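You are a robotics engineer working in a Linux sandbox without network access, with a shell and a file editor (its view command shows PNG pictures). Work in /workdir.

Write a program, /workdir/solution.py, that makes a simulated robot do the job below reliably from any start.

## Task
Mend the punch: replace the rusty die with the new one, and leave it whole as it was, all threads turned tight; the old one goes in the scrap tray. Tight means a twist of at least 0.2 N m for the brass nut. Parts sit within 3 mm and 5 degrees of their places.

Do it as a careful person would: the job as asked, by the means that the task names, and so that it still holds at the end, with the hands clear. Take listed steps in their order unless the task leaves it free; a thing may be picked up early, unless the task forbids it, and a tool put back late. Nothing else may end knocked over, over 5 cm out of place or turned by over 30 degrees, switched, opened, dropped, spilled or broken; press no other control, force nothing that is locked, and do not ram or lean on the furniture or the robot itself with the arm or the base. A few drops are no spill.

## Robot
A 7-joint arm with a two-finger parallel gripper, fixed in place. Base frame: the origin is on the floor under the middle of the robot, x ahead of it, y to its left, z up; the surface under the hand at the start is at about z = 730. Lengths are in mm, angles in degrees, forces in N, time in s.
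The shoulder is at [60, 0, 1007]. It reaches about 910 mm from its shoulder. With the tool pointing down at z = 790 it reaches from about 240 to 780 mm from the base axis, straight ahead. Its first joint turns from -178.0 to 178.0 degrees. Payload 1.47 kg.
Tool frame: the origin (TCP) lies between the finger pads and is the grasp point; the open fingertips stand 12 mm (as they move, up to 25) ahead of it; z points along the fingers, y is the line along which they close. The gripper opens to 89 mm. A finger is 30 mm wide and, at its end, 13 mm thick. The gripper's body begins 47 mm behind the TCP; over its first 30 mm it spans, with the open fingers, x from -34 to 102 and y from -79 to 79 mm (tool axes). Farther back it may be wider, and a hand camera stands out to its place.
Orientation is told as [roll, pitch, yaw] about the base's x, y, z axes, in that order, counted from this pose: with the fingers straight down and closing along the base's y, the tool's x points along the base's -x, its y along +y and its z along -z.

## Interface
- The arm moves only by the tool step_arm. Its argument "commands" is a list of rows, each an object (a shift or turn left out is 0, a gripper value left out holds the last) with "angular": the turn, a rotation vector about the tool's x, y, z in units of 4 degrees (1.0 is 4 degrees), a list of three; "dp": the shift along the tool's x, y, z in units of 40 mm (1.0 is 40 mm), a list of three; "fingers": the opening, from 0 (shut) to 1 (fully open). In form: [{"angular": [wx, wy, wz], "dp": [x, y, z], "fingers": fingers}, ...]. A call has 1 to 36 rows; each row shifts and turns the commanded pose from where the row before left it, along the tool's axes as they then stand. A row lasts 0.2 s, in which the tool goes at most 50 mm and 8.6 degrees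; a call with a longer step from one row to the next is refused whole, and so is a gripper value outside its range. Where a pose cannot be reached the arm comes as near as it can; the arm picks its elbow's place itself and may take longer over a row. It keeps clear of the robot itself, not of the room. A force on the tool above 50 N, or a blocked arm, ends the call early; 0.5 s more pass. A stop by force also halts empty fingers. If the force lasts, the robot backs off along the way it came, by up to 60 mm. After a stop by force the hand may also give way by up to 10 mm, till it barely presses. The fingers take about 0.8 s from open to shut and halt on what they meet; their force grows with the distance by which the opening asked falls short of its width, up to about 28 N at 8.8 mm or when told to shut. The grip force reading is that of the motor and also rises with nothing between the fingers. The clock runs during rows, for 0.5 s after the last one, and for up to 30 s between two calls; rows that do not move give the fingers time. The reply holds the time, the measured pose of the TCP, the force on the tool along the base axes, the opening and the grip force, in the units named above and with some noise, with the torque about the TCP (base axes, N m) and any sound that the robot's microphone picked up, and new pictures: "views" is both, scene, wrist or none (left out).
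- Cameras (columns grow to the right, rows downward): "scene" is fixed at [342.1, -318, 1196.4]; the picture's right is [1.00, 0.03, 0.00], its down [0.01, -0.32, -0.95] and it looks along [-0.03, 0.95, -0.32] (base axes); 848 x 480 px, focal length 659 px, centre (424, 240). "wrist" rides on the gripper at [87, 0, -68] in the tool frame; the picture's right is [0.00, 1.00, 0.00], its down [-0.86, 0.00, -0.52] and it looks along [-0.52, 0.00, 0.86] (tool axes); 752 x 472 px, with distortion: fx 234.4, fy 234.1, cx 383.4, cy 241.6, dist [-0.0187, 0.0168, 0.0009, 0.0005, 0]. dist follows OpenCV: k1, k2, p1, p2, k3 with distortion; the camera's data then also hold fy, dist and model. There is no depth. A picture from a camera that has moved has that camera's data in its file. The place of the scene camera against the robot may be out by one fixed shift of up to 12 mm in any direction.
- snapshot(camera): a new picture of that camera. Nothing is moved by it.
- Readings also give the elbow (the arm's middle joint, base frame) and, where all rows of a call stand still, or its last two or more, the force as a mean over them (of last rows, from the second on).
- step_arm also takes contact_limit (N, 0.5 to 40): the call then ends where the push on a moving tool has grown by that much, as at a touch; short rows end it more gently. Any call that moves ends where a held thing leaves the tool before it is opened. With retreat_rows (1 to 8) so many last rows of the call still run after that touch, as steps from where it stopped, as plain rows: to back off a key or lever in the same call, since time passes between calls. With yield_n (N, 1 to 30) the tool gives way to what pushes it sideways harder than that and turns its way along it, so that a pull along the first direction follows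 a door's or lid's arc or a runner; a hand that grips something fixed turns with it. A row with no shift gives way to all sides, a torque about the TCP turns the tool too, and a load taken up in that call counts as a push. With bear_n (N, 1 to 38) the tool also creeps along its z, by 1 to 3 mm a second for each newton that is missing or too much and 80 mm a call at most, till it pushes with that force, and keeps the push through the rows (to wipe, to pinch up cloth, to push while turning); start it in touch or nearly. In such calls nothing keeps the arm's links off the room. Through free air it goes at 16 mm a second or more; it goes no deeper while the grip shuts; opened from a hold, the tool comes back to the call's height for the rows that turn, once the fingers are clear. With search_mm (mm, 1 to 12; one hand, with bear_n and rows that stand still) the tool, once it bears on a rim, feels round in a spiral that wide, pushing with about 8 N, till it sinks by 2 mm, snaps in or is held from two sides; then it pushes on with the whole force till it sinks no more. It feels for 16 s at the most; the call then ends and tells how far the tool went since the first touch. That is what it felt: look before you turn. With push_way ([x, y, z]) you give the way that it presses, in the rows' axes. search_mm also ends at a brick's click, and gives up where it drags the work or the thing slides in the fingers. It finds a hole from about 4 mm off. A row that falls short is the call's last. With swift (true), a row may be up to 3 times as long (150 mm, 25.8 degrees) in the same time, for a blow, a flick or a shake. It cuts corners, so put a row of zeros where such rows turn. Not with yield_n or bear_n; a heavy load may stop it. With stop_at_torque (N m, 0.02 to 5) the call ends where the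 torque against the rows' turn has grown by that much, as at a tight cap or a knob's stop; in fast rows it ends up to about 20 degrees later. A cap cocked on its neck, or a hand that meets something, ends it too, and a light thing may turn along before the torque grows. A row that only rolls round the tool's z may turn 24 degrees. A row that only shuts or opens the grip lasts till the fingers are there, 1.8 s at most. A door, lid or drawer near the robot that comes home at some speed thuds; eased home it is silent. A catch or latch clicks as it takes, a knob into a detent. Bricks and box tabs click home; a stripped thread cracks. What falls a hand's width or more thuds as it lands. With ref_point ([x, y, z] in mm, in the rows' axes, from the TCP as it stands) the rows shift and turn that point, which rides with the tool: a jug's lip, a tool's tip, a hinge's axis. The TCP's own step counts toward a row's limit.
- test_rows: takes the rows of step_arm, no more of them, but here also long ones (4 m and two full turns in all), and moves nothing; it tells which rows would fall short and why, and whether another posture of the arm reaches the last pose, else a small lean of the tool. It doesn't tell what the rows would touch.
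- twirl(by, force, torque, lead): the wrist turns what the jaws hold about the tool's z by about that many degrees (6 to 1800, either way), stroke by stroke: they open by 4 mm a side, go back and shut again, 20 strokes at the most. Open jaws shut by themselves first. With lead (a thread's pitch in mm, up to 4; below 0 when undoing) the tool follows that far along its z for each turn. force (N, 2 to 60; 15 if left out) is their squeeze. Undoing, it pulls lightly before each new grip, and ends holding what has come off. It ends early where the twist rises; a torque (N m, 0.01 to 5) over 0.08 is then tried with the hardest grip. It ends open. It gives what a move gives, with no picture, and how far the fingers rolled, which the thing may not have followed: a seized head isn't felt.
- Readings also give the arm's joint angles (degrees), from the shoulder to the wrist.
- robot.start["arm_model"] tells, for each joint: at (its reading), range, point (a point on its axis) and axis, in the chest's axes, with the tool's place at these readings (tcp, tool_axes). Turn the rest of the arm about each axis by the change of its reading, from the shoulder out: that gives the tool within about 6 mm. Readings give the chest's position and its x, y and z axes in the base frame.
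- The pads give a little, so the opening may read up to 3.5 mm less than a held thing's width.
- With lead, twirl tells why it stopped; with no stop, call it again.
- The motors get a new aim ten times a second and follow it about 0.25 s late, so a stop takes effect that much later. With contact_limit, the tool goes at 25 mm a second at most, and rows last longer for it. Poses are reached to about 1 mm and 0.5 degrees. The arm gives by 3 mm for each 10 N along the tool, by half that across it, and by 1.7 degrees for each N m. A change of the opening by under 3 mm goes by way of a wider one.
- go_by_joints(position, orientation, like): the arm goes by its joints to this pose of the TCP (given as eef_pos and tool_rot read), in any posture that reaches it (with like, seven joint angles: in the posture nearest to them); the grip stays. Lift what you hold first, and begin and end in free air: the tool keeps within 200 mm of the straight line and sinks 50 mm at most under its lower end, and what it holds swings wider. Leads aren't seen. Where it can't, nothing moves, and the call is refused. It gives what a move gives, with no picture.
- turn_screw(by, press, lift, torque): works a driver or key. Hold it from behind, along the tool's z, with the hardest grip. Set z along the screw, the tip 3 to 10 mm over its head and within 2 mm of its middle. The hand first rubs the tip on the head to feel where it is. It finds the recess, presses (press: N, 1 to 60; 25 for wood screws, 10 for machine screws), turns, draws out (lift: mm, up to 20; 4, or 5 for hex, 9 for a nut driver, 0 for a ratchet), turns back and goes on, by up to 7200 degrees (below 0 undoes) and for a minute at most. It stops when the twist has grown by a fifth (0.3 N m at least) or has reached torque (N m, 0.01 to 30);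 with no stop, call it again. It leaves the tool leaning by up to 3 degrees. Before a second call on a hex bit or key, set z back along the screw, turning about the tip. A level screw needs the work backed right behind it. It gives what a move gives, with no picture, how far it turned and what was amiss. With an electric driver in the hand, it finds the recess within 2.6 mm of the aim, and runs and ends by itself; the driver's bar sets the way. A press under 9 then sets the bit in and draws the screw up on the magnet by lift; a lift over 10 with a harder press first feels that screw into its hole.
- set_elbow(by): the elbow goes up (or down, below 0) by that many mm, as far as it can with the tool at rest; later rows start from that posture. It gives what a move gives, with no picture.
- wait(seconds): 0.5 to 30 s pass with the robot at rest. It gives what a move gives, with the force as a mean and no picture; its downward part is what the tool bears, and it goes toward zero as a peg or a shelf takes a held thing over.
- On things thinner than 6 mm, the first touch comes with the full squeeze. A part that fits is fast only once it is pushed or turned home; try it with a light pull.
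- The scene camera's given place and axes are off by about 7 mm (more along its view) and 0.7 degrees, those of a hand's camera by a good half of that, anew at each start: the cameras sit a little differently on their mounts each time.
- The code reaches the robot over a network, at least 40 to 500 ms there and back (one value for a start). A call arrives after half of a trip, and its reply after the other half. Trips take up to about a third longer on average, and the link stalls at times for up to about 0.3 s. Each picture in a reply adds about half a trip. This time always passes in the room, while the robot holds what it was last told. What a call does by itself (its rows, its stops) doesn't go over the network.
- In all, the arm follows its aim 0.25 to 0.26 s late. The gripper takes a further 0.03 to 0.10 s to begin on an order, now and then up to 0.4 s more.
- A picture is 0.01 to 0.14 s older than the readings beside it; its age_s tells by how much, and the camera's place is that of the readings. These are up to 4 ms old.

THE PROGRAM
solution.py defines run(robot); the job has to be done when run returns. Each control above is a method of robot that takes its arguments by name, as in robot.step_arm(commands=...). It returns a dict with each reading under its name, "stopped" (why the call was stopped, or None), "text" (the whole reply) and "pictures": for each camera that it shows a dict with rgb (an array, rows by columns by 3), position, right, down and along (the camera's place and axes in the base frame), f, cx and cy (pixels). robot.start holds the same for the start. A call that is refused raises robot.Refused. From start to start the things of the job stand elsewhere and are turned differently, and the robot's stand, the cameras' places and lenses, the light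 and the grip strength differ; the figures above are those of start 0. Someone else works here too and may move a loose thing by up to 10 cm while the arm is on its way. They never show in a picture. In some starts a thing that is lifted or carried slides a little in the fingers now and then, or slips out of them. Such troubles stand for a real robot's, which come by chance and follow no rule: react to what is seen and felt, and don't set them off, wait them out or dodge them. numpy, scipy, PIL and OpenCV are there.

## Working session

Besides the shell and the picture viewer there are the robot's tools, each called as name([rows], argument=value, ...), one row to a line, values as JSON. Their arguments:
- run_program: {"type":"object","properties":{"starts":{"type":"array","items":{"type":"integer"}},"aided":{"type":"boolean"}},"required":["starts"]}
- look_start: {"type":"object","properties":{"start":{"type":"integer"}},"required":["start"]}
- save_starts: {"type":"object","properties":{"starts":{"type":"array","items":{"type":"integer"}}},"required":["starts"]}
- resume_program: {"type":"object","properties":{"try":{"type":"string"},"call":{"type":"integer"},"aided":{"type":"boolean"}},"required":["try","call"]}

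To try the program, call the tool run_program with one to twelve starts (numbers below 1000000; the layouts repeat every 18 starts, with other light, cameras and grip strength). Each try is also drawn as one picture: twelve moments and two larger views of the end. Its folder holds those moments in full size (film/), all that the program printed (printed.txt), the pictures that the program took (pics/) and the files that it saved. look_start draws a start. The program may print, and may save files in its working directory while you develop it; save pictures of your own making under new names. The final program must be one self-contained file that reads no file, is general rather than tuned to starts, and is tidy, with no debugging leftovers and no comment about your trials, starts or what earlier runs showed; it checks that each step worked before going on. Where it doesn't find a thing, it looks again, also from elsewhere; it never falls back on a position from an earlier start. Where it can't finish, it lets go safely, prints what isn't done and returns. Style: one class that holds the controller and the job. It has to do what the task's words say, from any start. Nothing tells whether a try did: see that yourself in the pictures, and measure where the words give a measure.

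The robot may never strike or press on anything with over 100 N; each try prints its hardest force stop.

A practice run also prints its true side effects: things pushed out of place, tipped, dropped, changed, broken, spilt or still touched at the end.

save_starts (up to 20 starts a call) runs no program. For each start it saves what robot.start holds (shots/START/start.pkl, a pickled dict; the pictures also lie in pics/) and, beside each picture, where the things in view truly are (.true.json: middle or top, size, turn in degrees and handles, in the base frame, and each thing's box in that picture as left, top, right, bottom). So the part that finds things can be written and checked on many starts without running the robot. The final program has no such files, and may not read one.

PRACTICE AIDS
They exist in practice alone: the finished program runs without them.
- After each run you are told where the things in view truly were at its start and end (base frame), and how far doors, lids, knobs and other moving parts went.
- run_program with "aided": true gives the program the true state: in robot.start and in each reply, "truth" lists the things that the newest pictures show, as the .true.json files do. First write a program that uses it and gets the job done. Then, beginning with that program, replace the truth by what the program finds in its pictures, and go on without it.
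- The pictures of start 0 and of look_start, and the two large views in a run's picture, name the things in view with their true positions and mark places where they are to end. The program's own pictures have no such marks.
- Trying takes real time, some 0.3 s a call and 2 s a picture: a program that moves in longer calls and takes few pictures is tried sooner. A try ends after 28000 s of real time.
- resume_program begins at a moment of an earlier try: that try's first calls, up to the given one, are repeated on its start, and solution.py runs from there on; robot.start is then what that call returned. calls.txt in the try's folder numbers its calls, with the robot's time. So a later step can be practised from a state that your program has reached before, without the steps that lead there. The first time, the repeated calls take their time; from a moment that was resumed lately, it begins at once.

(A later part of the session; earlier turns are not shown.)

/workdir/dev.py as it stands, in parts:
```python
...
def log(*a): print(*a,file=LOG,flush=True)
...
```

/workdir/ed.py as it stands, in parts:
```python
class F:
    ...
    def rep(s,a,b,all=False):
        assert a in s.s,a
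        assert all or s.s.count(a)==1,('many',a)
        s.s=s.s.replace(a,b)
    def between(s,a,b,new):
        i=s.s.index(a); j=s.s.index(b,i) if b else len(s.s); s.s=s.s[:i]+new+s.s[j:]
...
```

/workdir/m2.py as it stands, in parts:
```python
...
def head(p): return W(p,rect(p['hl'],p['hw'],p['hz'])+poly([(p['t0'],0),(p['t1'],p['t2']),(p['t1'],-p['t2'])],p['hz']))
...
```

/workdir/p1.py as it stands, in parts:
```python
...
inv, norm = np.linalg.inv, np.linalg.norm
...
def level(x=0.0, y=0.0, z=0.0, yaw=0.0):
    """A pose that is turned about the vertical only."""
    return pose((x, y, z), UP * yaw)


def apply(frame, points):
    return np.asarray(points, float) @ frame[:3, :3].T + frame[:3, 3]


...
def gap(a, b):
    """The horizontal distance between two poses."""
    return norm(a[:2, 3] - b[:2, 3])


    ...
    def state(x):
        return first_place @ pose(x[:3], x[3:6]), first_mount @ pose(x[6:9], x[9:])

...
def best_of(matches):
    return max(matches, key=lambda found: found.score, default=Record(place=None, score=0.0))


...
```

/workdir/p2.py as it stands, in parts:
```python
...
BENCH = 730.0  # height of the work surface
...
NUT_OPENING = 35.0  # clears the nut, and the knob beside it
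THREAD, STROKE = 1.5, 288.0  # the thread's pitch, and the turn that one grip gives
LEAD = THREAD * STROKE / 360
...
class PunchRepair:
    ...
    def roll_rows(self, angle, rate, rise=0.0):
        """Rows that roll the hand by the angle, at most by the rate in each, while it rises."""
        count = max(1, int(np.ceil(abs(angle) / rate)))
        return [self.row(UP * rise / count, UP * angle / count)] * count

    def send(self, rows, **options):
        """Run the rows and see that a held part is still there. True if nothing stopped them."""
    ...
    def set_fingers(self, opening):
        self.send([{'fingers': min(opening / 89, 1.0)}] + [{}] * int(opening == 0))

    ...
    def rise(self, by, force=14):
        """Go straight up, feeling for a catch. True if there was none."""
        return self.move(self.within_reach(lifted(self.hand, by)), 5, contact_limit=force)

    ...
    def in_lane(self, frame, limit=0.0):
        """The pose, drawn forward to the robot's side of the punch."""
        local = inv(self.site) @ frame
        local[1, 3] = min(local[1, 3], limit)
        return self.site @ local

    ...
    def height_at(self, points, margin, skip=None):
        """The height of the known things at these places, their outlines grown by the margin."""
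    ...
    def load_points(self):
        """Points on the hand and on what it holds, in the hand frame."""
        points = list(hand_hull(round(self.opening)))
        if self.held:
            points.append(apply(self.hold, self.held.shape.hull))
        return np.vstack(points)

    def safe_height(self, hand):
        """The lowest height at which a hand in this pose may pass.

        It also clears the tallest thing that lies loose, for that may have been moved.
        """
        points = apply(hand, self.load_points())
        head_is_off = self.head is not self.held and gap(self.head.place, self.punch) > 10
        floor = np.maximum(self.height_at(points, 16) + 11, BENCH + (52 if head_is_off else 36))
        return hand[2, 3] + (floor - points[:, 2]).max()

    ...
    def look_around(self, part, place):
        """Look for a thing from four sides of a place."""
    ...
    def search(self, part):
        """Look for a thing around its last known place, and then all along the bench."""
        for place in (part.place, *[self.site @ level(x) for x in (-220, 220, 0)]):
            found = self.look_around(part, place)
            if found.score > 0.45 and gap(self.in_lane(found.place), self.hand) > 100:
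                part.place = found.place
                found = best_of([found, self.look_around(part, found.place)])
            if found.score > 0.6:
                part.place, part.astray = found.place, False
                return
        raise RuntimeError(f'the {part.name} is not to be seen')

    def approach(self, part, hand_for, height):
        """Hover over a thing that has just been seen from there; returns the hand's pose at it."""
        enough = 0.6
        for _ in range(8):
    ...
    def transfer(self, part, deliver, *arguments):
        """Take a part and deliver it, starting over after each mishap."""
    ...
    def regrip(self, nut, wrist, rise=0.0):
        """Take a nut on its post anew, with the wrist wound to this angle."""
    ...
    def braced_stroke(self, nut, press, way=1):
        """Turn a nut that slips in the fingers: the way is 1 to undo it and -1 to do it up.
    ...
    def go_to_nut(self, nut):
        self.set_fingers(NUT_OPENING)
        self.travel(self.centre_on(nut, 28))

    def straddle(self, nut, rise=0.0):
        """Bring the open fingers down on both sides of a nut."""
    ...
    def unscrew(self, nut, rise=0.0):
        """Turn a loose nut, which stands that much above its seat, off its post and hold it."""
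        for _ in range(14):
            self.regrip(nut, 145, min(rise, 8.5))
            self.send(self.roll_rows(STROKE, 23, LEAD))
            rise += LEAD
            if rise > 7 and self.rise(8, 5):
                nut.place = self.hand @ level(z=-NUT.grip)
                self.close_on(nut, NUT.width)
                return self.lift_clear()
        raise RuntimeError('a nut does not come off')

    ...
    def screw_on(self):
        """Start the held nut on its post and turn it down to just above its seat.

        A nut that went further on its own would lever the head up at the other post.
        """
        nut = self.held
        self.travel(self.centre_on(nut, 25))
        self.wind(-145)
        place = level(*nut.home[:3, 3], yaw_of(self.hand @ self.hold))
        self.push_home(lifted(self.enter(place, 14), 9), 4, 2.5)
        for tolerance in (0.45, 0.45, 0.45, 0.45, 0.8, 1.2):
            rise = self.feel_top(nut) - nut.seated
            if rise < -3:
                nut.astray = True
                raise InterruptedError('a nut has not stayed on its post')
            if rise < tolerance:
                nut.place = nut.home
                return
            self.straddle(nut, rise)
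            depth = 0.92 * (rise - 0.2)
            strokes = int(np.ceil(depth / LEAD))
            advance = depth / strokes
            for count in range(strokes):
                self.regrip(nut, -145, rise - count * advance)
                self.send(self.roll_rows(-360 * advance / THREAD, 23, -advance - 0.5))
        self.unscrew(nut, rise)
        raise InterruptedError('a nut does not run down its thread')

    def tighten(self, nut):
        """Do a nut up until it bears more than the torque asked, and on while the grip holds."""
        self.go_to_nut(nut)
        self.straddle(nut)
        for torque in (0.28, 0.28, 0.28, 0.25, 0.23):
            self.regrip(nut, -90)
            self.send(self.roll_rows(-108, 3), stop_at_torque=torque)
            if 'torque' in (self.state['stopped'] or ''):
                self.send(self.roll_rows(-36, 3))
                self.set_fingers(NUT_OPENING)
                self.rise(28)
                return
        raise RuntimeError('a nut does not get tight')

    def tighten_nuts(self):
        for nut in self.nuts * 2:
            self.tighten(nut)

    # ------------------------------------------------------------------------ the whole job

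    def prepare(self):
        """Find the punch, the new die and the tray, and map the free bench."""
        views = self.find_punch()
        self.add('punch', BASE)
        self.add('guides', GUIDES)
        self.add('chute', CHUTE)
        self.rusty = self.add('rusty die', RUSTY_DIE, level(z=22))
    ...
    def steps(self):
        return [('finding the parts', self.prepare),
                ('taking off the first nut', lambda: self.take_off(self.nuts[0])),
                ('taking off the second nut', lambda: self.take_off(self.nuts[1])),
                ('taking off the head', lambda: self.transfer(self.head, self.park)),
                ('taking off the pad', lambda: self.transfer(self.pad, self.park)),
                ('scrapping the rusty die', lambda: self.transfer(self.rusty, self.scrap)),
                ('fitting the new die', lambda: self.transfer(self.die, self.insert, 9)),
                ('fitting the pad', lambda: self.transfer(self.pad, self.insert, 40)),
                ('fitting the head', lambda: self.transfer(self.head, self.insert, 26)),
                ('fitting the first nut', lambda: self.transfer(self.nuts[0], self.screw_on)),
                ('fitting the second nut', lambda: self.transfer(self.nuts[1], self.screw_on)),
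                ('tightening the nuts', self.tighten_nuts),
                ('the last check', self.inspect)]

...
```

```bash
cd /workdir && awk '/^#490 /,/^#545 /' runs/047_start204/log.txt | cut -c1-330; grep -c "unscrew n13" runs/046*/log.txt; grep -h "unscrew" runs/046_start206/log.txt | grep -v regrip | head -30 | cut -c1-160
```

```text
#490 956.2 insert.look n1 (1.0,0.9,103.6|-180.0,t0.4) F -0.39 -0.22 0.03 Tz 0.0 w 88.7 q13 103 -31 q7 108 
  PIC 25 die(-0.1,0.6,22.0|0.0,t0) pad(-0.1,0.6,40.0|0.0,t0)
  > resting_fit insert (0.3,0.4,40.0|-0.0,t0.0) 0.9
== step 9 at call 490
#491 957.7 pick.set_fingers n1 (1.0,0.9,103.6|-180.0,t0.4) F 0.18 0.26 -0.19 Tz 0.02 w 88.7 q13 103 -31 q7 108 
#492 962.0 pick.approach.travel n16 (188.6,2.4,75.5|-179.9,t0.2) F -0.3 -0.4 -0.8 Tz 0.0 w 88.7 q13 92 -37 q7 86 
#493 963.2 pick.approach.look n1 (188.6,2.3,75.3|-179.9,t0.2) F 0.17 -0.31 -0.24 Tz 0.0 w 88.7 q13 92 -37 q7 87 
  PIC 26 head(188.7,1.3,0.0|0.0,t0)
  > resting_fit approach (187.8,1.4,-1.4|-0.1,t0.7) 0.95
  > approach ('head', '(187.8,1.4,-1.4|-0.1,t0.7)')
#494 965.1 pick.set_fingers n1 (188.6,2.3,75.3|-179.9,t0.2) F 0.05 0.29 0.04 Tz -0.01 w 57.9 q13 92 -37 q7 87 
#495 967.0 pick.settle n1 (188.5,1.1,51.6|-179.9,t0.6) F -0.3 0.2 -0.3 Tz -0.04 w 57.9 q13 90 -34 q7 84 
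#496 968.8 pick.lower n5 (188.2,0.7,34.7|-179.9,t0.6) F 0.3 1.1 0.1 Tz 0.0 w 57.9 q13 89 -32 q7 83 
#497 970.5 pick.close_on.set_fingers n2 (188.1,0.9,35.2|179.8,t0.6) F -0.06 -0.17 0.1 Tz 0.04 w 44.2 q13 89 -32 q7 83 
#498 972.1 pick.lift_clear.rise n3 (188.5,0.6,46.8|179.8,t0.6) F 0.3 -0.9 -2.4 Tz -0.01 w 44.2 q13 90 -34 q7 84 
#499 976.6 enter.hover.travel n18 (1.1,-1.2,120.3|-180.0,t0.1) F 1.2 0.4 -0.1 Tz 0.02 w 0.1 q13 104 -32 q7 109 STOP row 18: the held thing left the tool
#500 978.0 recover.set_fingers n1 (1.1,-1.3,120.4|-180.0,t0.1) F -0.14 0.0 -0.06 Tz 0.02 w 10.2 q13 104 -32 q7 109 
#501 980.1 recover.rise n6 (1.4,-0.6,150.6|-180.0,t0.3) F 0.2 -0.2 -0.2 Tz -0.01 w 10.2 q13 104 -33 q7 110 
  > recover the head slipped out of the fingers
#502 988.7 search.look_around.travel n36 (2.2,-18.8,162.4|75.0,t0.1) F 0.4 0.4 -0.1 Tz -0.01 w 10.2 q13 68 9 q7 -131 
#503 990.4 search.look_around.travel n4 (0.6,-20.0,174.7|90.0,t0.1) F 0.9 0.0 0.6 Tz -0.02 w 10.2 q13 66 12 q7 -146 
#504 991.5 search.look_around.look n1 (0.8,-20.1,174.4|90.0,t0.1) F 0.22 0.06 0.33 Tz 0.03 w 10.2 q13 66 12 q7 -146 
  PIC 27 die(-0.1,0.6,22.0|0.0,t0) pad(-0.8,-0.1,40.0|0.0,t0) head(94.6,-2.2,-8.0|-2.0,t42)
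#505 996.2 search.look_around.travel n17 (1.4,-19.8,174.8|0.1,t0.1) F -0.2 -0.2 -0.2 Tz -0.03 w 10.2 q13 76 0 q7 -58 
#506 997.3 search.look_around.look n1 (1.4,-20.0,174.6|0.1,t0.2) F -0.04 -0.14 -0.14 Tz 0.02 w 10.2 q13 76 0 q7 -58 
  PIC 28 die(-0.1,0.6,22.0|0.0,t0) pad(-0.8,-0.1,40.0|0.0,t0) head(94.6,-2.2,-8.0|-2.0,t42)
#507 1001.9 search.look_around.travel n17 (2.1,-19.6,175.5|-89.9,t0.2) F 1.0 0.1 -0.5 Tz 0.01 w 10.2 q13 87 -11 q7 29 
#508 1003.0 search.look_around.look n1 (2.1,-19.7,175.2|-89.8,t0.1) F 0.13 0.13 -0.25 Tz -0.03 w 10.2 q13 87 -11 q7 29 
  PIC 29 die(-0.1,0.6,22.0|0.0,t0) pad(-0.8,-0.1,40.0|0.0,t0) head(94.6,-2.2,-8.0|-2.0,t42)
#509 1007.6 search.look_around.travel n17 (0.3,-19.6,174.8|179.9,t0.1) F -0.7 0.0 -0.6 Tz 0.02 w 10.2 q13 97 -22 q7 116 
#510 1008.6 search.look_around.look n1 (0.3,-19.8,174.5|179.9,t0.1) F -0.39 -0.04 0.06 Tz 0.01 w 10.2 q13 97 -22 q7 116 
  PIC 30 die(-0.1,0.6,22.0|0.0,t0) pad(-0.8,-0.1,40.0|0.0,t0) head(94.6,-2.2,-8.0|-2.0,t42)
  > look_around ('head', '(79.3,-1.3,34.6|-2.4,t42.1)', 0.53)
#511 1046.9 search.look_around.travel n36 (-202.4,-21.1,140.2|68.1,t0.1) F -0.2 0.0 0.3 Tz 0.02 w 10.2 q13 76 26 q7 -101 
#512 1048.8 search.look_around.travel n5 (-219.9,-20.8,176.6|90.2,t0.2) F 0.8 0.1 0.1 Tz -0.02 w 10.2 q13 77 30 q7 -123 
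#513 1049.9 search.look_around.look n1 (-219.8,-20.7,176.4|90.1,t0.2) F 0.33 0.35 -0.4 Tz 0.01 w 10.2 q13 77 30 q7 -123 
  PIC 31 nut(-159.9,-71.6,0.0|-152.0,t0)
#514 1054.5 search.look_around.travel n17 (-220.2,-20.0,174.9|0.1,t0.2) F -0.4 0.2 0.0 Tz 0.01 w 10.2 q13 85 14 q7 -38 
#515 1055.6 search.look_around.look n1 (-220.2,-19.8,174.4|0.2,t0.2) F -0.18 0.03 0.25 Tz 0.01 w 10.2 q13 85 14 q7 -38 
  PIC 32 nut(-159.9,-71.6,0.0|-152.0,t0)
#516 1060.3 search.look_around.travel n17 (-219.7,-19.5,175.4|-90.4,t0.3) F -0.2 -0.4 -0.3 Tz -0.02 w 10.2 q13 93 0 q7 48 
#517 1061.4 search.look_around.look n1 (-219.7,-19.5,175.2|-90.4,t0.3) F 0.32 0.25 -0.08 Tz -0.04 w 10.2 q13 93 0 q7 48 
  PIC 33 nut(-159.9,-71.6,0.0|-152.0,t0)
#518 1065.8 search.look_around.travel n16 (-219.5,-19.9,175.0|179.9,t0.1) F -0.1 0.0 -0.3 Tz -0.02 w 10.2 q13 102 -17 q7 132 
#519 1066.9 search.look_around.look n1 (-219.5,-20.0,174.7|-180.0,t0.1) F -0.26 0.3 -0.37 Tz 0.02 w 10.2 q13 102 -17 q7 132 
  PIC 34 nut(-159.9,-71.6,0.0|-152.0,t0)
  > look_around ('head', '(107.7,19.8,72.4|-23.8,t150.3)', 0.41)
#520 1104.2 search.look_around.travel n36 (116.6,-18.0,86.0|26.6,t0.4) F -0.9 -1.0 1.3 Tz 0.01 w 9.6 q13 54 11 q7 -93 STOP row 31: the force on the tool passed its limit at 50 N (the readings are from after the stop)
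#521 1106.0 look_around.travel.rise n5 (116.0,-17.9,111.0|26.5,t0.3) F 0.3 0.8 -0.3 Tz -0.03 w 10.0 q13 54 12 q7 -93 
#522 1109.7 search.look_around.travel n13 (219.6,-18.8,174.9|90.2,t0.1) F 0.3 0.0 -0.5 Tz 0.02 w 10.0 q13 36 16 q7 -172 
#523 1110.8 search.look_around.look n1 (219.5,-18.9,174.7|90.2,t0.1) F -0.03 -0.38 0.25 Tz -0.01 w 10.0 q13 36 17 q7 -172 
  PIC 35 head(122.9,6.3,-10.0|0.0,t24)
#524 1115.4 search.look_around.travel n17 (220.4,-20.5,175.9|0.1,t0.2) F -0.1 -0.7 -0.2 Tz 0.03 w 10.0 q13 38 15 q7 -82 
#525 1116.5 search.look_around.look n1 (220.4,-20.6,175.6|0.1,t0.2) F 0.27 0.14 0.15 Tz 0.03 w 10.0 q13 38 15 q7 -82 
  PIC 36
#526 1121.3 search.look_around.travel n17 (220.2,-19.7,175.0|-90.2,t0.4) F 0.3 0.2 -0.8 Tz 0.0 w 10.0 q13 40 13 q7 9 
#527 1122.4 search.look_around.look n1 (220.3,-19.8,174.7|-90.1,t0.4) F 0.16 0.29 -0.14 Tz 0.0 w 10.0 q13 40 13 q7 9 
  PIC 37
#528 1126.8 search.look_around.travel n16 (220.4,-20.4,175.4|-179.9,t0.0) F 0.1 -0.1 0.6 Tz 0.0 w 10.0 q13 41 12 q7 98 
#529 1127.9 search.look_around.look n1 (220.5,-20.4,175.1|-179.9,t0.0) F 0.08 0.22 -0.2 Tz 0.03 w 10.0 q13 41 12 q7 98 
  PIC 38
  > look_around ('head', '(113.1,6.0,16.3|-0.1,t24.4)', 0.87)
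#530 1144.9 search.look_around.travel n36 (117.7,-19.6,157.5|75.0,t0.1) F 0.1 1.0 0.2 Tz -0.02 w 10.0 q13 24 43 q7 -138 
#531 1146.6 search.look_around.travel n4 (112.4,-19.8,175.8|90.2,t0.1) F -0.2 0.0 0.6 Tz 0.0 w 10.0 q13 22 45 q7 -153 
#532 1147.7 look_around.travel.raise_elbow ELBOW {'by': 150} (112.4,-19.8,175.6|90.2,t0.1) [22.0, 10.2, 45.2, 118.6, -8.9, 54.5, -153.2] [124.3, 69.5, 1288.4] None 
#533 1148.8 search.look_around.look n1 (112.4,-19.8,175.6|90.2,t0.1) F -0.03 -0.04 0.3 Tz 0.0 w 10.0 q13 22 45 q7 -153 
  PIC 39 head(122.2,5.6,-10.0|0.0,t25) nut(69.9,-100.5,0.0|-109.0,t0)
#534 1153.5 search.look_around.travel n17 (112.5,-20.1,175.1|-0.3,t0.1) F -1.0 0.8 -0.6 Tz 0.02 w 10.0 q13 31 36 q7 -65 
#535 1154.6 search.look_around.look n1 (112.7,-20.1,174.9|-0.3,t0.1) F -0.02 -0.33 -0.06 Tz 0.03 w 10.0 q13 31 36 q7 -65 
  PIC 40 head(122.2,5.6,-10.0|0.0,t25) nut(69.9,-100.5,0.0|-109.0,t0)
#536 1159.0 search.look_around.travel n16 (112.6,-19.5,175.5|-89.9,t0.2) F 0.3 0.1 0.0 Tz 0.0 w 10.0 q13 38 28 q7 24 
#537 1160.1 search.look_around.look n1 (112.7,-19.5,175.2|-89.9,t0.2) F 0.05 0.02 -0.22 Tz 0.03 w 10.0 q13 38 28 q7 24 
  PIC 41 head(122.2,5.6,-10.0|0.0,t25) nut(69.9,-100.5,0.0|-109.0,t0)
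#538 1164.8 search.look_around.travel n17 (113.3,-20.5,175.4|-180.0,t0.2) F -0.3 0.6 -0.1 Tz -0.01 w 10.0 q13 45 21 q7 113 
#539 1165.9 search.look_around.look n1 (113.2,-20.5,175.3|-179.9,t0.2) F 0.21 0.1 0.31 Tz -0.04 w 10.0 q13 45 21 q7 113 
  PIC 42 head(122.2,5.6,-10.0|0.0,t25) nut(69.9,-100.5,0.0|-109.0,t0)
  > look_around ('head', '(112.9,5.9,15.9|0.0,t24.7)', 0.8)
  > best_grip ('head', '(120.2,5.6,43.8|-0.2,t0.8)', np.float64(44.00000000000003), 'hold', '(-6.9,0.0,-27.5|0.0,t24.0)', [0.0, -24.0], 'crowd 0.0')
#540 1176.8 retrieve.take_as_it_lies.set_fingers n1 (113.2,-20.5,175.3|-179.9,t0.2) F -0.09 0.1 0.04 Tz 0.02 w 56.2 q13 45 21 q7 113 
#541 1178.3 take_as_it_lies.swing.travel n3 (113.2,-20.5,175.3|-179.9,t0.2) F 1.2 -0.4 -0.3 Tz -0.02 w 56.2 q13 45 21 q7 113 
#542 1185.1 take_as_it_lies.swing.travel n28 (120.3,5.5,95.6|-0.3,t0.2) F -0.4 -0.7 -0.9 Tz 0.01 w 56.2 q13 28 38 q7 -57 
#543 1186.6 take_as_it_lies.swing.travel n3 (120.3,5.1,97.8|-0.3,t0.9) F -0.3 0.0 -0.2 Tz 0.02 w 56.2 q13 27 38 q7 -58 
#544 1187.6 retrieve.take_as_it_lies n1 (120.1,5.1,93.1|-0.3,t0.9) F -0.4 0.6 -0.1 Tz 0.01 w 56.2 q13 28 38 q7 -57 
#545 1191.2 retrieve.take_as_it_lies n13 (120.4,6.2,43.9|-0.1,t0.8) F 0.0 -0.4 0.2 Tz -0.01 w 56.2 q13 31 34 q7 -54 
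runs/046_start204/log.txt:16
runs/046_start206/log.txt:16
runs/046_start207/log.txt:16
runs/046_start211/log.txt:16
runs/046_start212/log.txt:16
runs/046_start214/log.txt:16
runs/046_start215/log.txt:16
runs/046_start216/log.txt:16
runs/046_start218/log.txt:16
runs/046_start220/log.txt:16
#77 116.3 take_off.unscrew n13 (-50.4,-0.5,94.6|83.9,t0.1) F 1.1 2.1 -2.2 Tz -0.01 w 26.8 q13 57 17 q7 -140 
#82 126.8 take_off.unscrew n13 (-50.3,0.1,96.2|86.8,t0.1) F -1.5 -2.6 1.0 Tz -0.02 w 26.3 q13 56 17 q7 -143 
#87 137.5 take_off.unscrew n13 (-50.3,0.7,96.9|86.6,t0.1) F -0.2 0.3 -0.7 Tz -0.02 w 27.1 q13 57 17 q7 -144 
#92 148.3 take_off.unscrew n13 (-50.4,-0.6,98.3|85.9,t0.1) F -0.6 0.0 0.4 Tz 0.07 w 26.2 q13 57 17 q7 -143 
#97 158.7 take_off.unscrew n13 (-50.5,0.0,99.3|86.3,t0.1) F 0.6 1.2 -3.1 Tz -0.02 w 27.0 q13 59 15 q7 -144 
#102 169.2 take_off.unscrew n13 (-50.1,-0.5,100.7|85.8,t0.3) F -1.9 0.9 0.3 Tz -0.01 w 26.4 q13 58 16 q7 -143 
#103 170.5 take_off.unscrew.rise n2 (-50.1,-0.5,100.7|85.6,t0.3) F -1.9 0.7 -0.9 Tz 0.06 w 26.4 q13 58 16 q7 -143 STOP row 2: touch
#108 181.0 take_off.unscrew n13 (-50.3,-0.6,102.1|85.8,t0.2) F -1.5 0.4 0.3 Tz -0.03 w 26.9 q13 57 17 q7 -143 
#109 182.3 take_off.unscrew.rise n2 (-50.3,-0.6,102.1|85.7,t0.2) F -0.6 0.7 0.4 Tz 0.01 w 26.1 q13 57 17 q7 -143 STOP row 2: touch
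#114 193.0 take_off.unscrew n13 (-50.1,-0.9,102.8|85.9,t0.4) F -1.1 -0.1 -0.2 Tz 0.02 w 26.9 q13 56 18 q7 -142 
#115 194.2 take_off.unscrew.rise n2 (-49.4,-0.7,110.6|85.7,t0.4) F -0.4 -0.2 -0.4 Tz 0.01 w 26.9 q13 56 18 q7 -142 
#116 195.4 unscrew.close_on.set_fingers n2 (-49.6,-0.8,110.4|85.7,t0.4) F 0.04 0.0 -0.56 Tz -0.01 w 26.9 q13 56 18 q7 -142 
#117 196.8 unscrew.lift_clear.rise n3 (-49.5,-0.5,122.9|85.7,t0.4) F 0.1 -0.7 -0.7 Tz -0.01 w 26.9 q13 56 19 q7 -143 
#148 253.9 take_off.unscrew n13 (49.5,-0.3,94.9|70.7,t0.1) F 0.4 0.6 0.2 Tz 0.0 w 25.9 q13 48 15 q7 -141 
#153 264.5 take_off.unscrew n13 (49.4,-0.5,95.9|73.3,t0.2) F 2.4 -0.9 1.1 Tz 0.0 w 26.8 q13 47 15 q7 -143 
#158 275.2 take_off.unscrew n13 (49.9,-0.5,97.2|73.2,t0.2) F -2.3 0.2 1.2 Tz -0.03 w 26.3 q13 46 16 q7 -143 
#163 286.1 take_off.unscrew n13 (49.8,-0.4,98.1|73.6,t0.2) F 2.4 1.9 -0.3 Tz 0.0 w 26.8 q13 47 15 q7 -144 
#168 296.8 take_off.unscrew n13 (49.5,-0.7,99.5|72.8,t0.2) F -1.3 1.4 0.7 Tz 0.0 w 27.0 q13 48 15 q7 -143 
#173 307.3 take_off.unscrew n13 (49.6,-0.3,100.4|72.7,t0.2) F -2.1 0.8 -2.7 Tz -0.04 w 26.7 q13 48 14 q7 -143 
#174 308.5 take_off.unscrew.rise n2 (49.6,-0.3,100.4|72.8,t0.2) F -1.7 0.1 0.5 Tz 0.03 w 26.7 q13 48 15 q7 -143 STOP row 2: touch
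#179 319.2 take_off.unscrew n13 (49.7,-0.2,101.5|73.1,t0.3) F -2.7 -1.4 -0.6 Tz -0.05 w 27.1 q13 48 15 q7 -144 
#180 320.4 take_off.unscrew.rise n2 (49.7,-0.2,101.6|73.3,t0.4) F -3.1 -0.3 1.0 Tz -0.05 w 27.1 q13 47 15 q7 -144 STOP row 2: touch
#185 331.1 take_off.unscrew n13 (50.2,-0.0,103.8|73.0,t0.2) F 0.2 -0.1 -0.2 Tz -0.01 w 26.6 q13 43 19 q7 -143 
#186 332.3 take_off.unscrew.rise n2 (50.0,-0.1,111.8|72.8,t0.2) F 0.3 -0.3 -0.6 Tz -0.04 w 26.6 q13 43 19 q7 -143 
#187 333.5 unscrew.close_on.set_fingers n2 (49.9,-0.2,111.4|72.8,t0.2) F 0.32 0.04 -0.33 Tz 0.01 w 26.6 q13 43 19 q7 -143 
#188 334.9 unscrew.lift_clear.rise n3 (50.3,-0.1,123.2|72.8,t0.2) F 0.7 -0.3 -0.9 Tz 0.01 w 26.6 q13 43 19 q7 -144 
```

```bash
cd /workdir && cat vw.py; python vw.py 047_start204 27,28,29,30 1 0,0,752,472 2; grep -n "def fit_any_way" -A32 p1.py; grep -n "^def fit(" -B2 -A62 p1.py
```

```text
import sys,pickle,cv2,numpy as np
def load(run):
    S=pickle.load(open(f'runs/{run}/shots.pkl','rb'))
    for x in S:
        if x['pic']['rgb'].ndim<3: x['pic']['rgb']=cv2.imdecode(x['pic']['rgb'],1)
    return S
if __name__=='__main__':
    S=load(sys.argv[1]); idx=[int(x) for x in sys.argv[2].split(',')]; sc=float(sys.argv[3]) if len(sys.argv)>3 else 1
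    box=[int(x) for x in sys.argv[4].split(',')] if len(sys.argv)>4 else None
    cols=int(sys.argv[5]) if len(sys.argv)>5 else 2
    ims=[]
    for i in idx:
        im=S[i]['pic']['rgb'][:,:,::-1]
        if box: im=im[box[1]:box[3],box[0]:box[2]]
        im=cv2.resize(np.ascontiguousarray(im),None,fx=sc,fy=sc,interpolation=cv2.INTER_CUBIC)
        cv2.putText(im,f"{i} {S[i]['tag']}",(5,20),0,0.6,(0,0,255),2); ims.append(im)
    H=max(i.shape[0] for i in ims);W=max(i.shape[1] for i in ims)
    ims=[cv2.copyMakeBorder(i,0,H-i.shape[0],0,W-i.shape[1],0) for i in ims]
    cols=min(cols,len(ims))
    while len(ims)%cols: ims.append(np.zeros_like(ims[0]))
    cv2.imwrite('v/o.png',np.vstack([np.hstack(ims[r:r+cols]) for r in range(0,len(ims),cols)]))
660:def fit_any_way(views, shape, places, floor):
661-    """The best of the fits from these guesses, each also tried turned round and upside down."""
662-    matches = []
663-    for place, flip, yaw in product(places, (0, 180), range(0, max(shape.turn, 1), 90)):
664-        guess = place @ pose(shape.middle, (flip, 0, 0)) @ level(yaw=yaw) @ pose(-shape.middle)
665-        found = fit(views, shape, guess, FREE, reaches=(9, 5, 3, 2))
666-        found.score -= 0.05 * max(floor - 2 - apply(found.place, shape.hull)[:, 2].min(), 0)
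667-        matches.append(found)
668-    return best_of(matches)
669-
670-
463-
464-
465:def fit(views, shape, place, freedom=FLAT, mount_freedom=RIGID, reaches=(12, 7, 4, 2.5, 2),
466-        pairs=()):
467-    """Move the shape, and the camera on its mount if allowed, onto the edges in the views.
468-
469-    Each round searches as many pixels as its reach. Pairs of points and pixels, if given, stand
470-    in for the first search. The result's score, from 0 to 1, tells how well the shape matches.
471-    """
472-    spread = np.array([*freedom, *mount_freedom], float)
473-    spread[5] *= shape.turn > 0
474-    free, change = np.flatnonzero(spread), np.zeros(12)
475-    prior, first_place, first_mount = 1 / spread[free] ** 2, place, views[0].mount
476-
477-    def state(x):
478-        return first_place @ pose(x[:3], x[3:6]), first_mount @ pose(x[6:9], x[9:])
479-
480-    def errors(x):
481-        trial, mount = state(x)
482-        return np.concatenate([((project(pair.view, apply(trial, pair.points), mount) - pair.pixels)
483-                                * pair.normals).sum(1) for pair in pairs])
484-
485-    for turn, reach in enumerate(reaches):
486-        if turn or not pairs:
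487-            pairs = [pair for view in views for pair in match_edges(view, shape, place, reach)]
488-        if not pairs:
489-            return Record(place=place, mount=first_mount, score=0.0, pairs=[])
490-        contrast = np.concatenate([pair.weights for pair in pairs])
491-        slopes = (np.array([errors(change + 0.01 * np.eye(12)[k]) for k in free])
492-                  - errors(change)) / 0.01
493-        for _ in range(5):
494-            error = errors(change)
495-            weighted = slopes * contrast / (1 + (4 * error / reach) ** 2)
496-            change[free] -= np.linalg.solve(weighted @ slopes.T + np.diag(prior),
497-                                            weighted @ error + prior * change[free])
498-        place, mount = state(change)
499-        views = [altered(view, mount=mount) for view in views]
500-    support = np.mean(contrast * np.exp(-(errors(change) / shape.slack) ** 2))
501-    seen = len(contrast) / len(face_lines(shape)[0])
502-    score = support * min(1.0, seen / 0.45) * min(1.0, paint_match(views, shape, place) / 0.6)
503-    return Record(place=place, mount=mount, score=score, pairs=pairs)
504-
505-
506-def best_of(matches):
507-    return max(matches, key=lambda found: found.score, default=Record(place=None, score=0.0))
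508-
509-
510-def best_fit(view, shape, places, *freedoms):
511-    """The best of the fits from these first guesses, each also tried turned to its near match."""
512-    turns = {0, shape.turn / 2}
513-    return best_of(fit([view], shape, place @ level(yaw=turn), *freedoms)
514-                   for place in places for turn in turns)
515-
516-
517-def scan(view, shape, centre, radius, floor, count=4):
518-    """Likely places for the shape standing at this height, found in a top view of the area."""
519-    size = np.abs(shape.solids[0].outline).max()
520-    cell = np.clip(size / 25, 1.2, 3.0)
521-    cells = fft.next_fast_len(int(2 * (radius + size) / cell))
522-    ground = grid(centre, cell, cells, floor + shape.face)
523-    pixels = project(view, ground)
524-    top = sample(cv2.GaussianBlur(view.rgb, (0, 0), 0.8), pixels)
525-    gradient = (cv2.Sobel(top, -1, 1, 0) + 1j * cv2.Sobel(top, -1, 0, 1)) / 8
526-    lines = (gradient ** 2).sum(-1)  # squared, so that an edge's sign does not count
527-    lines = ndimage.gaussian_filter(lines / (np.abs(lines) + 40), 0.7)
```

View /workdir/v/o.png

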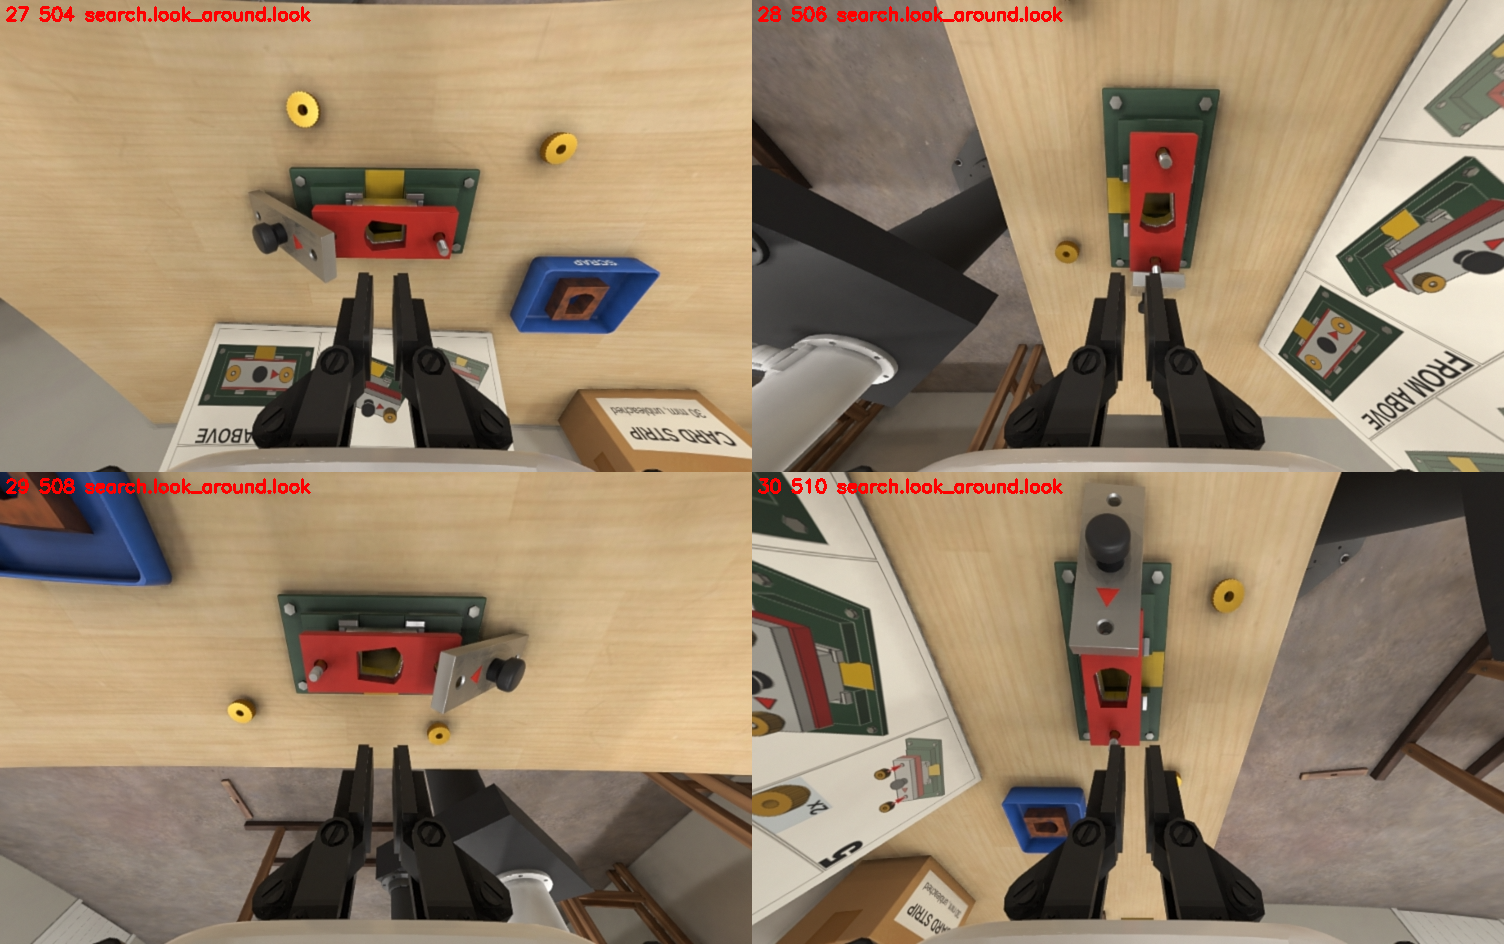

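```bash
cd /workdir && cp p2.py p2_v047.py && cat > e_.py <<'EOF'
from ed import F
with F('p2.py') as f:
    f.rep("THREAD, STROKE = 1.5, 288.0","THREAD, STROKE = 1.25, 288.0")
    f.rep('''        It also clears the tallest thing that lies loose, for that may have been moved.
        """
        points = apply(hand, self.load_points())
        head_is_off = self.head is not self.held and gap(self.head.place, self.punch) > 10
        floor = np.maximum(self.height_at(points, 16) + 11, BENCH + (52 if head_is_off else 36))
''','''        It also clears the tallest thing that lies loose, for that may have been moved,
        and a thing that has gone astray, however it may have landed.
        """
        points = apply(hand, self.load_points())
        head_is_off = self.head is not self.held and gap(self.head.place, self.punch) > 10
        loose = 130 if any(thing.astray for thing in self.things) else 52 if head_is_off else 36
        floor = np.maximum(self.height_at(points, 16) + 11, BENCH + loose)
''')
    f.between('''        for place in (part.place, *[self.site @ level(x) for x in (-220, 220, 0)]):''','''        raise RuntimeError(f'the {part.name} is not to be seen')''',
'''        for place in (part.place, *[self.site @ level(x) for x in (-220, 220, 0)]):
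            found, enough = self.look_around(part, place), 0.6
            if found.score > 0.45 and (found.score <= enough
                                       or gap(self.in_lane(found.place), self.hand) > 100):
                part.place = found.place
                again = self.look_around(part, found.place)
                if again.score > 0.45 and norm(again.place - found.place) < 4:
                    enough = 0.5
                found = best_of([found, again])
            if found.score > enough:
                part.place, part.astray = found.place, False
                return
''')
    f.rep("if rise > 7 and self.rise(8, 5):","if rise > 6.5 and self.rise(8, 5):")
    f.rep('''        """Start the held nut on its post and turn it down to just above its seat.

        A nut that went further on its own would lever the head up at the other post.
        """
''','''        """Start the held nut on its post and turn it down to just above its seat."""
''')
    f.between('''    def tighten(self, nut):''','''    # ------------------------------------------------------------------------ the whole job''',
'''    def tighten(self, nut, torque):
        """Do a nut up until it bears this torque; the fingers stay shut on it."""
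        self.go_to_nut(nut)
        self.straddle(nut)
        for limit in (0.4, 0.4, 0.4, 0.25, 0.23):
            self.regrip(nut, -90)
            self.send(self.roll_rows(-108, 3), stop_at_torque=min(torque, limit))
            if 'torque' in (self.state['stopped'] or ''):
                return
        raise RuntimeError('a nut does not get tight')

    def leave_nut(self):
        self.set_fingers(NUT_OPENING)
        self.rise(28)

    def fit_first_nut(self):
        """Screw the nut down until it has rocked the head, and back until the head lies level."""
        nut = self.nuts[0]
        self.transfer(nut, self.screw_on)
        self.tighten(nut, 0.16)
        self.send(self.roll_rows(72, 6))
        self.leave_nut()

    def tighten_nuts(self):
        """Do the nuts up in turn, so that both bear alike, and end on each with a firm stroke."""
        for firm, nut in product((False, True), self.nuts[::-1]):
            self.tighten(nut, 0.28)
            if firm:
                self.set_fingers(NUT_OPENING)
                self.braced_stroke(nut, 26, -1)
            self.leave_nut()

''')
    f.rep("('fitting the first nut', lambda: self.transfer(self.nuts[0], self.screw_on)),","('fitting the first nut', self.fit_first_nut),")
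EOF
cat ed.py; python e_.py && grep -n "def search" -A20 p2.py && grep -n "def tighten(" -A36 p2.py
```

```text
class F:
    def __init__(s,n): s.n=n; s.s=open(n).read()
    def rep(s,a,b,all=False):
        assert a in s.s,a
        assert all or s.s.count(a)==1,('many',a)
        s.s=s.s.replace(a,b)
    def between(s,a,b,new):
        i=s.s.index(a); j=s.s.index(b,i) if b else len(s.s); s.s=s.s[:i]+new+s.s[j:]
    def __enter__(s): return s
    def __exit__(s,t,*a):
        if t is None: open(s.n,'w').write(s.s)
425:    def search(self, part):
426-        """Look for a thing around its last known place, and then all along the bench."""
427-        for place in (part.place, *[self.site @ level(x) for x in (-220, 220, 0)]):
428-            found, enough = self.look_around(part, place), 0.6
429-            if found.score > 0.45 and (found.score <= enough
430-                                       or gap(self.in_lane(found.place), self.hand) > 100):
431-                part.place = found.place
432-                again = self.look_around(part, found.place)
433-                if again.score > 0.45 and norm(again.place - found.place) < 4:
434-                    enough = 0.5
435-                found = best_of([found, again])
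436-            if found.score > enough:
437-                part.place, part.astray = found.place, False
438-                return
439-        raise RuntimeError(f'the {part.name} is not to be seen')
440-
441-    def approach(self, part, hand_for, height):
442-        """Hover over a thing that has just been seen from there; returns the hand's pose at it."""
443-        enough = 0.6
444-        for _ in range(8):
445-            if part.astray:
910:    def tighten(self, nut, torque):
911-        """Do a nut up until it bears this torque; the fingers stay shut on it."""
912-        self.go_to_nut(nut)
913-        self.straddle(nut)
914-        for limit in (0.4, 0.4, 0.4, 0.25, 0.23):
915-            self.regrip(nut, -90)
916-            self.send(self.roll_rows(-108, 3), stop_at_torque=min(torque, limit))
917-            if 'torque' in (self.state['stopped'] or ''):
918-                return
919-        raise RuntimeError('a nut does not get tight')
920-
921-    def leave_nut(self):
922-        self.set_fingers(NUT_OPENING)
923-        self.rise(28)
924-
925-    def fit_first_nut(self):
926-        """Screw the nut down until it has rocked the head, and back until the head lies level."""
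927-        nut = self.nuts[0]
928-        self.transfer(nut, self.screw_on)
929-        self.tighten(nut, 0.16)
930-        self.send(self.roll_rows(72, 6))
931-        self.leave_nut()
932-
933-    def tighten_nuts(self):
934-        """Do the nuts up in turn, so that both bear alike, and end on each with a firm stroke."""
935-        for firm, nut in product((False, True), self.nuts[::-1]):
936-            self.tighten(nut, 0.28)
937-            if firm:
938-                self.set_fingers(NUT_OPENING)
939-                self.braced_stroke(nut, 26, -1)
940-            self.leave_nut()
941-
942-    # ------------------------------------------------------------------------ the whole job
943-
944-    def prepare(self):
945-        """Find the punch, the new die and the tray, and map the free bench."""
946-        views = self.find_punch()
```

```bash
cd /workdir && cat > e_.py <<'EOF'
from ed import F
with F('p2.py') as f:
    f.rep("for limit in (0.4, 0.4, 0.4, 0.25, 0.23):","for share in (1, 1, 1, 0.9, 0.8):")
    f.rep("stop_at_torque=min(torque, limit))","stop_at_torque=share * torque)")
EOF
python e_.py; cat > t21.py <<'EOF'
import glob,re
for r in sorted(glob.glob('runs/0[34]*')):
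    try: L=open(r+'/log.txt').read().split('\n')
    except: continue
    for i,l in enumerate(L):
        m=re.search(r"> look_around \('(.*?)', '(.*?)', (\S+)\)",l)
        if m and 0.42<float(m.group(3))<=0.62:
            key={'rusty die':'rusty','new die':'die','scrap tray':'tray'}.get(m.group(1),m.group(1))
            pics=[x for x in L[max(0,i-16):i] if x.startswith('  PIC')]
            tr=set(t for p in pics for t in re.findall(r'\S*'+key+r'[^(]*\(\S+\)',p))
            print(r[5:],m.groups(),tr)
EOF
python t21.py
```

```text
039_start0 ('new die', '(-98.7,226.2,10.9|82.1,t20.3)', '0.43') {'die(51.0,7.3,20.0|110.0,t11)'}
039_start0 ('new die', '(165.9,208.2,33.0|-1.3,t143.8)', '0.55') set()
040_start1 ('rusty die', '(12.3,110.4,29.2|4.3,t101.9)', '0.49') set()
040_start1 ('rusty die', '(16.8,107.9,27.5|1.6,t93.0)', '0.5') set()
040_start1 ('rusty die', '(12.2,110.2,29.4|3.8,t101.9)', '0.49') set()
047_start204 ('head', '(79.3,-1.3,34.6|-2.4,t42.1)', '0.53') {'head(94.6,-2.2,-8.0|-2.0,t42)'}
```

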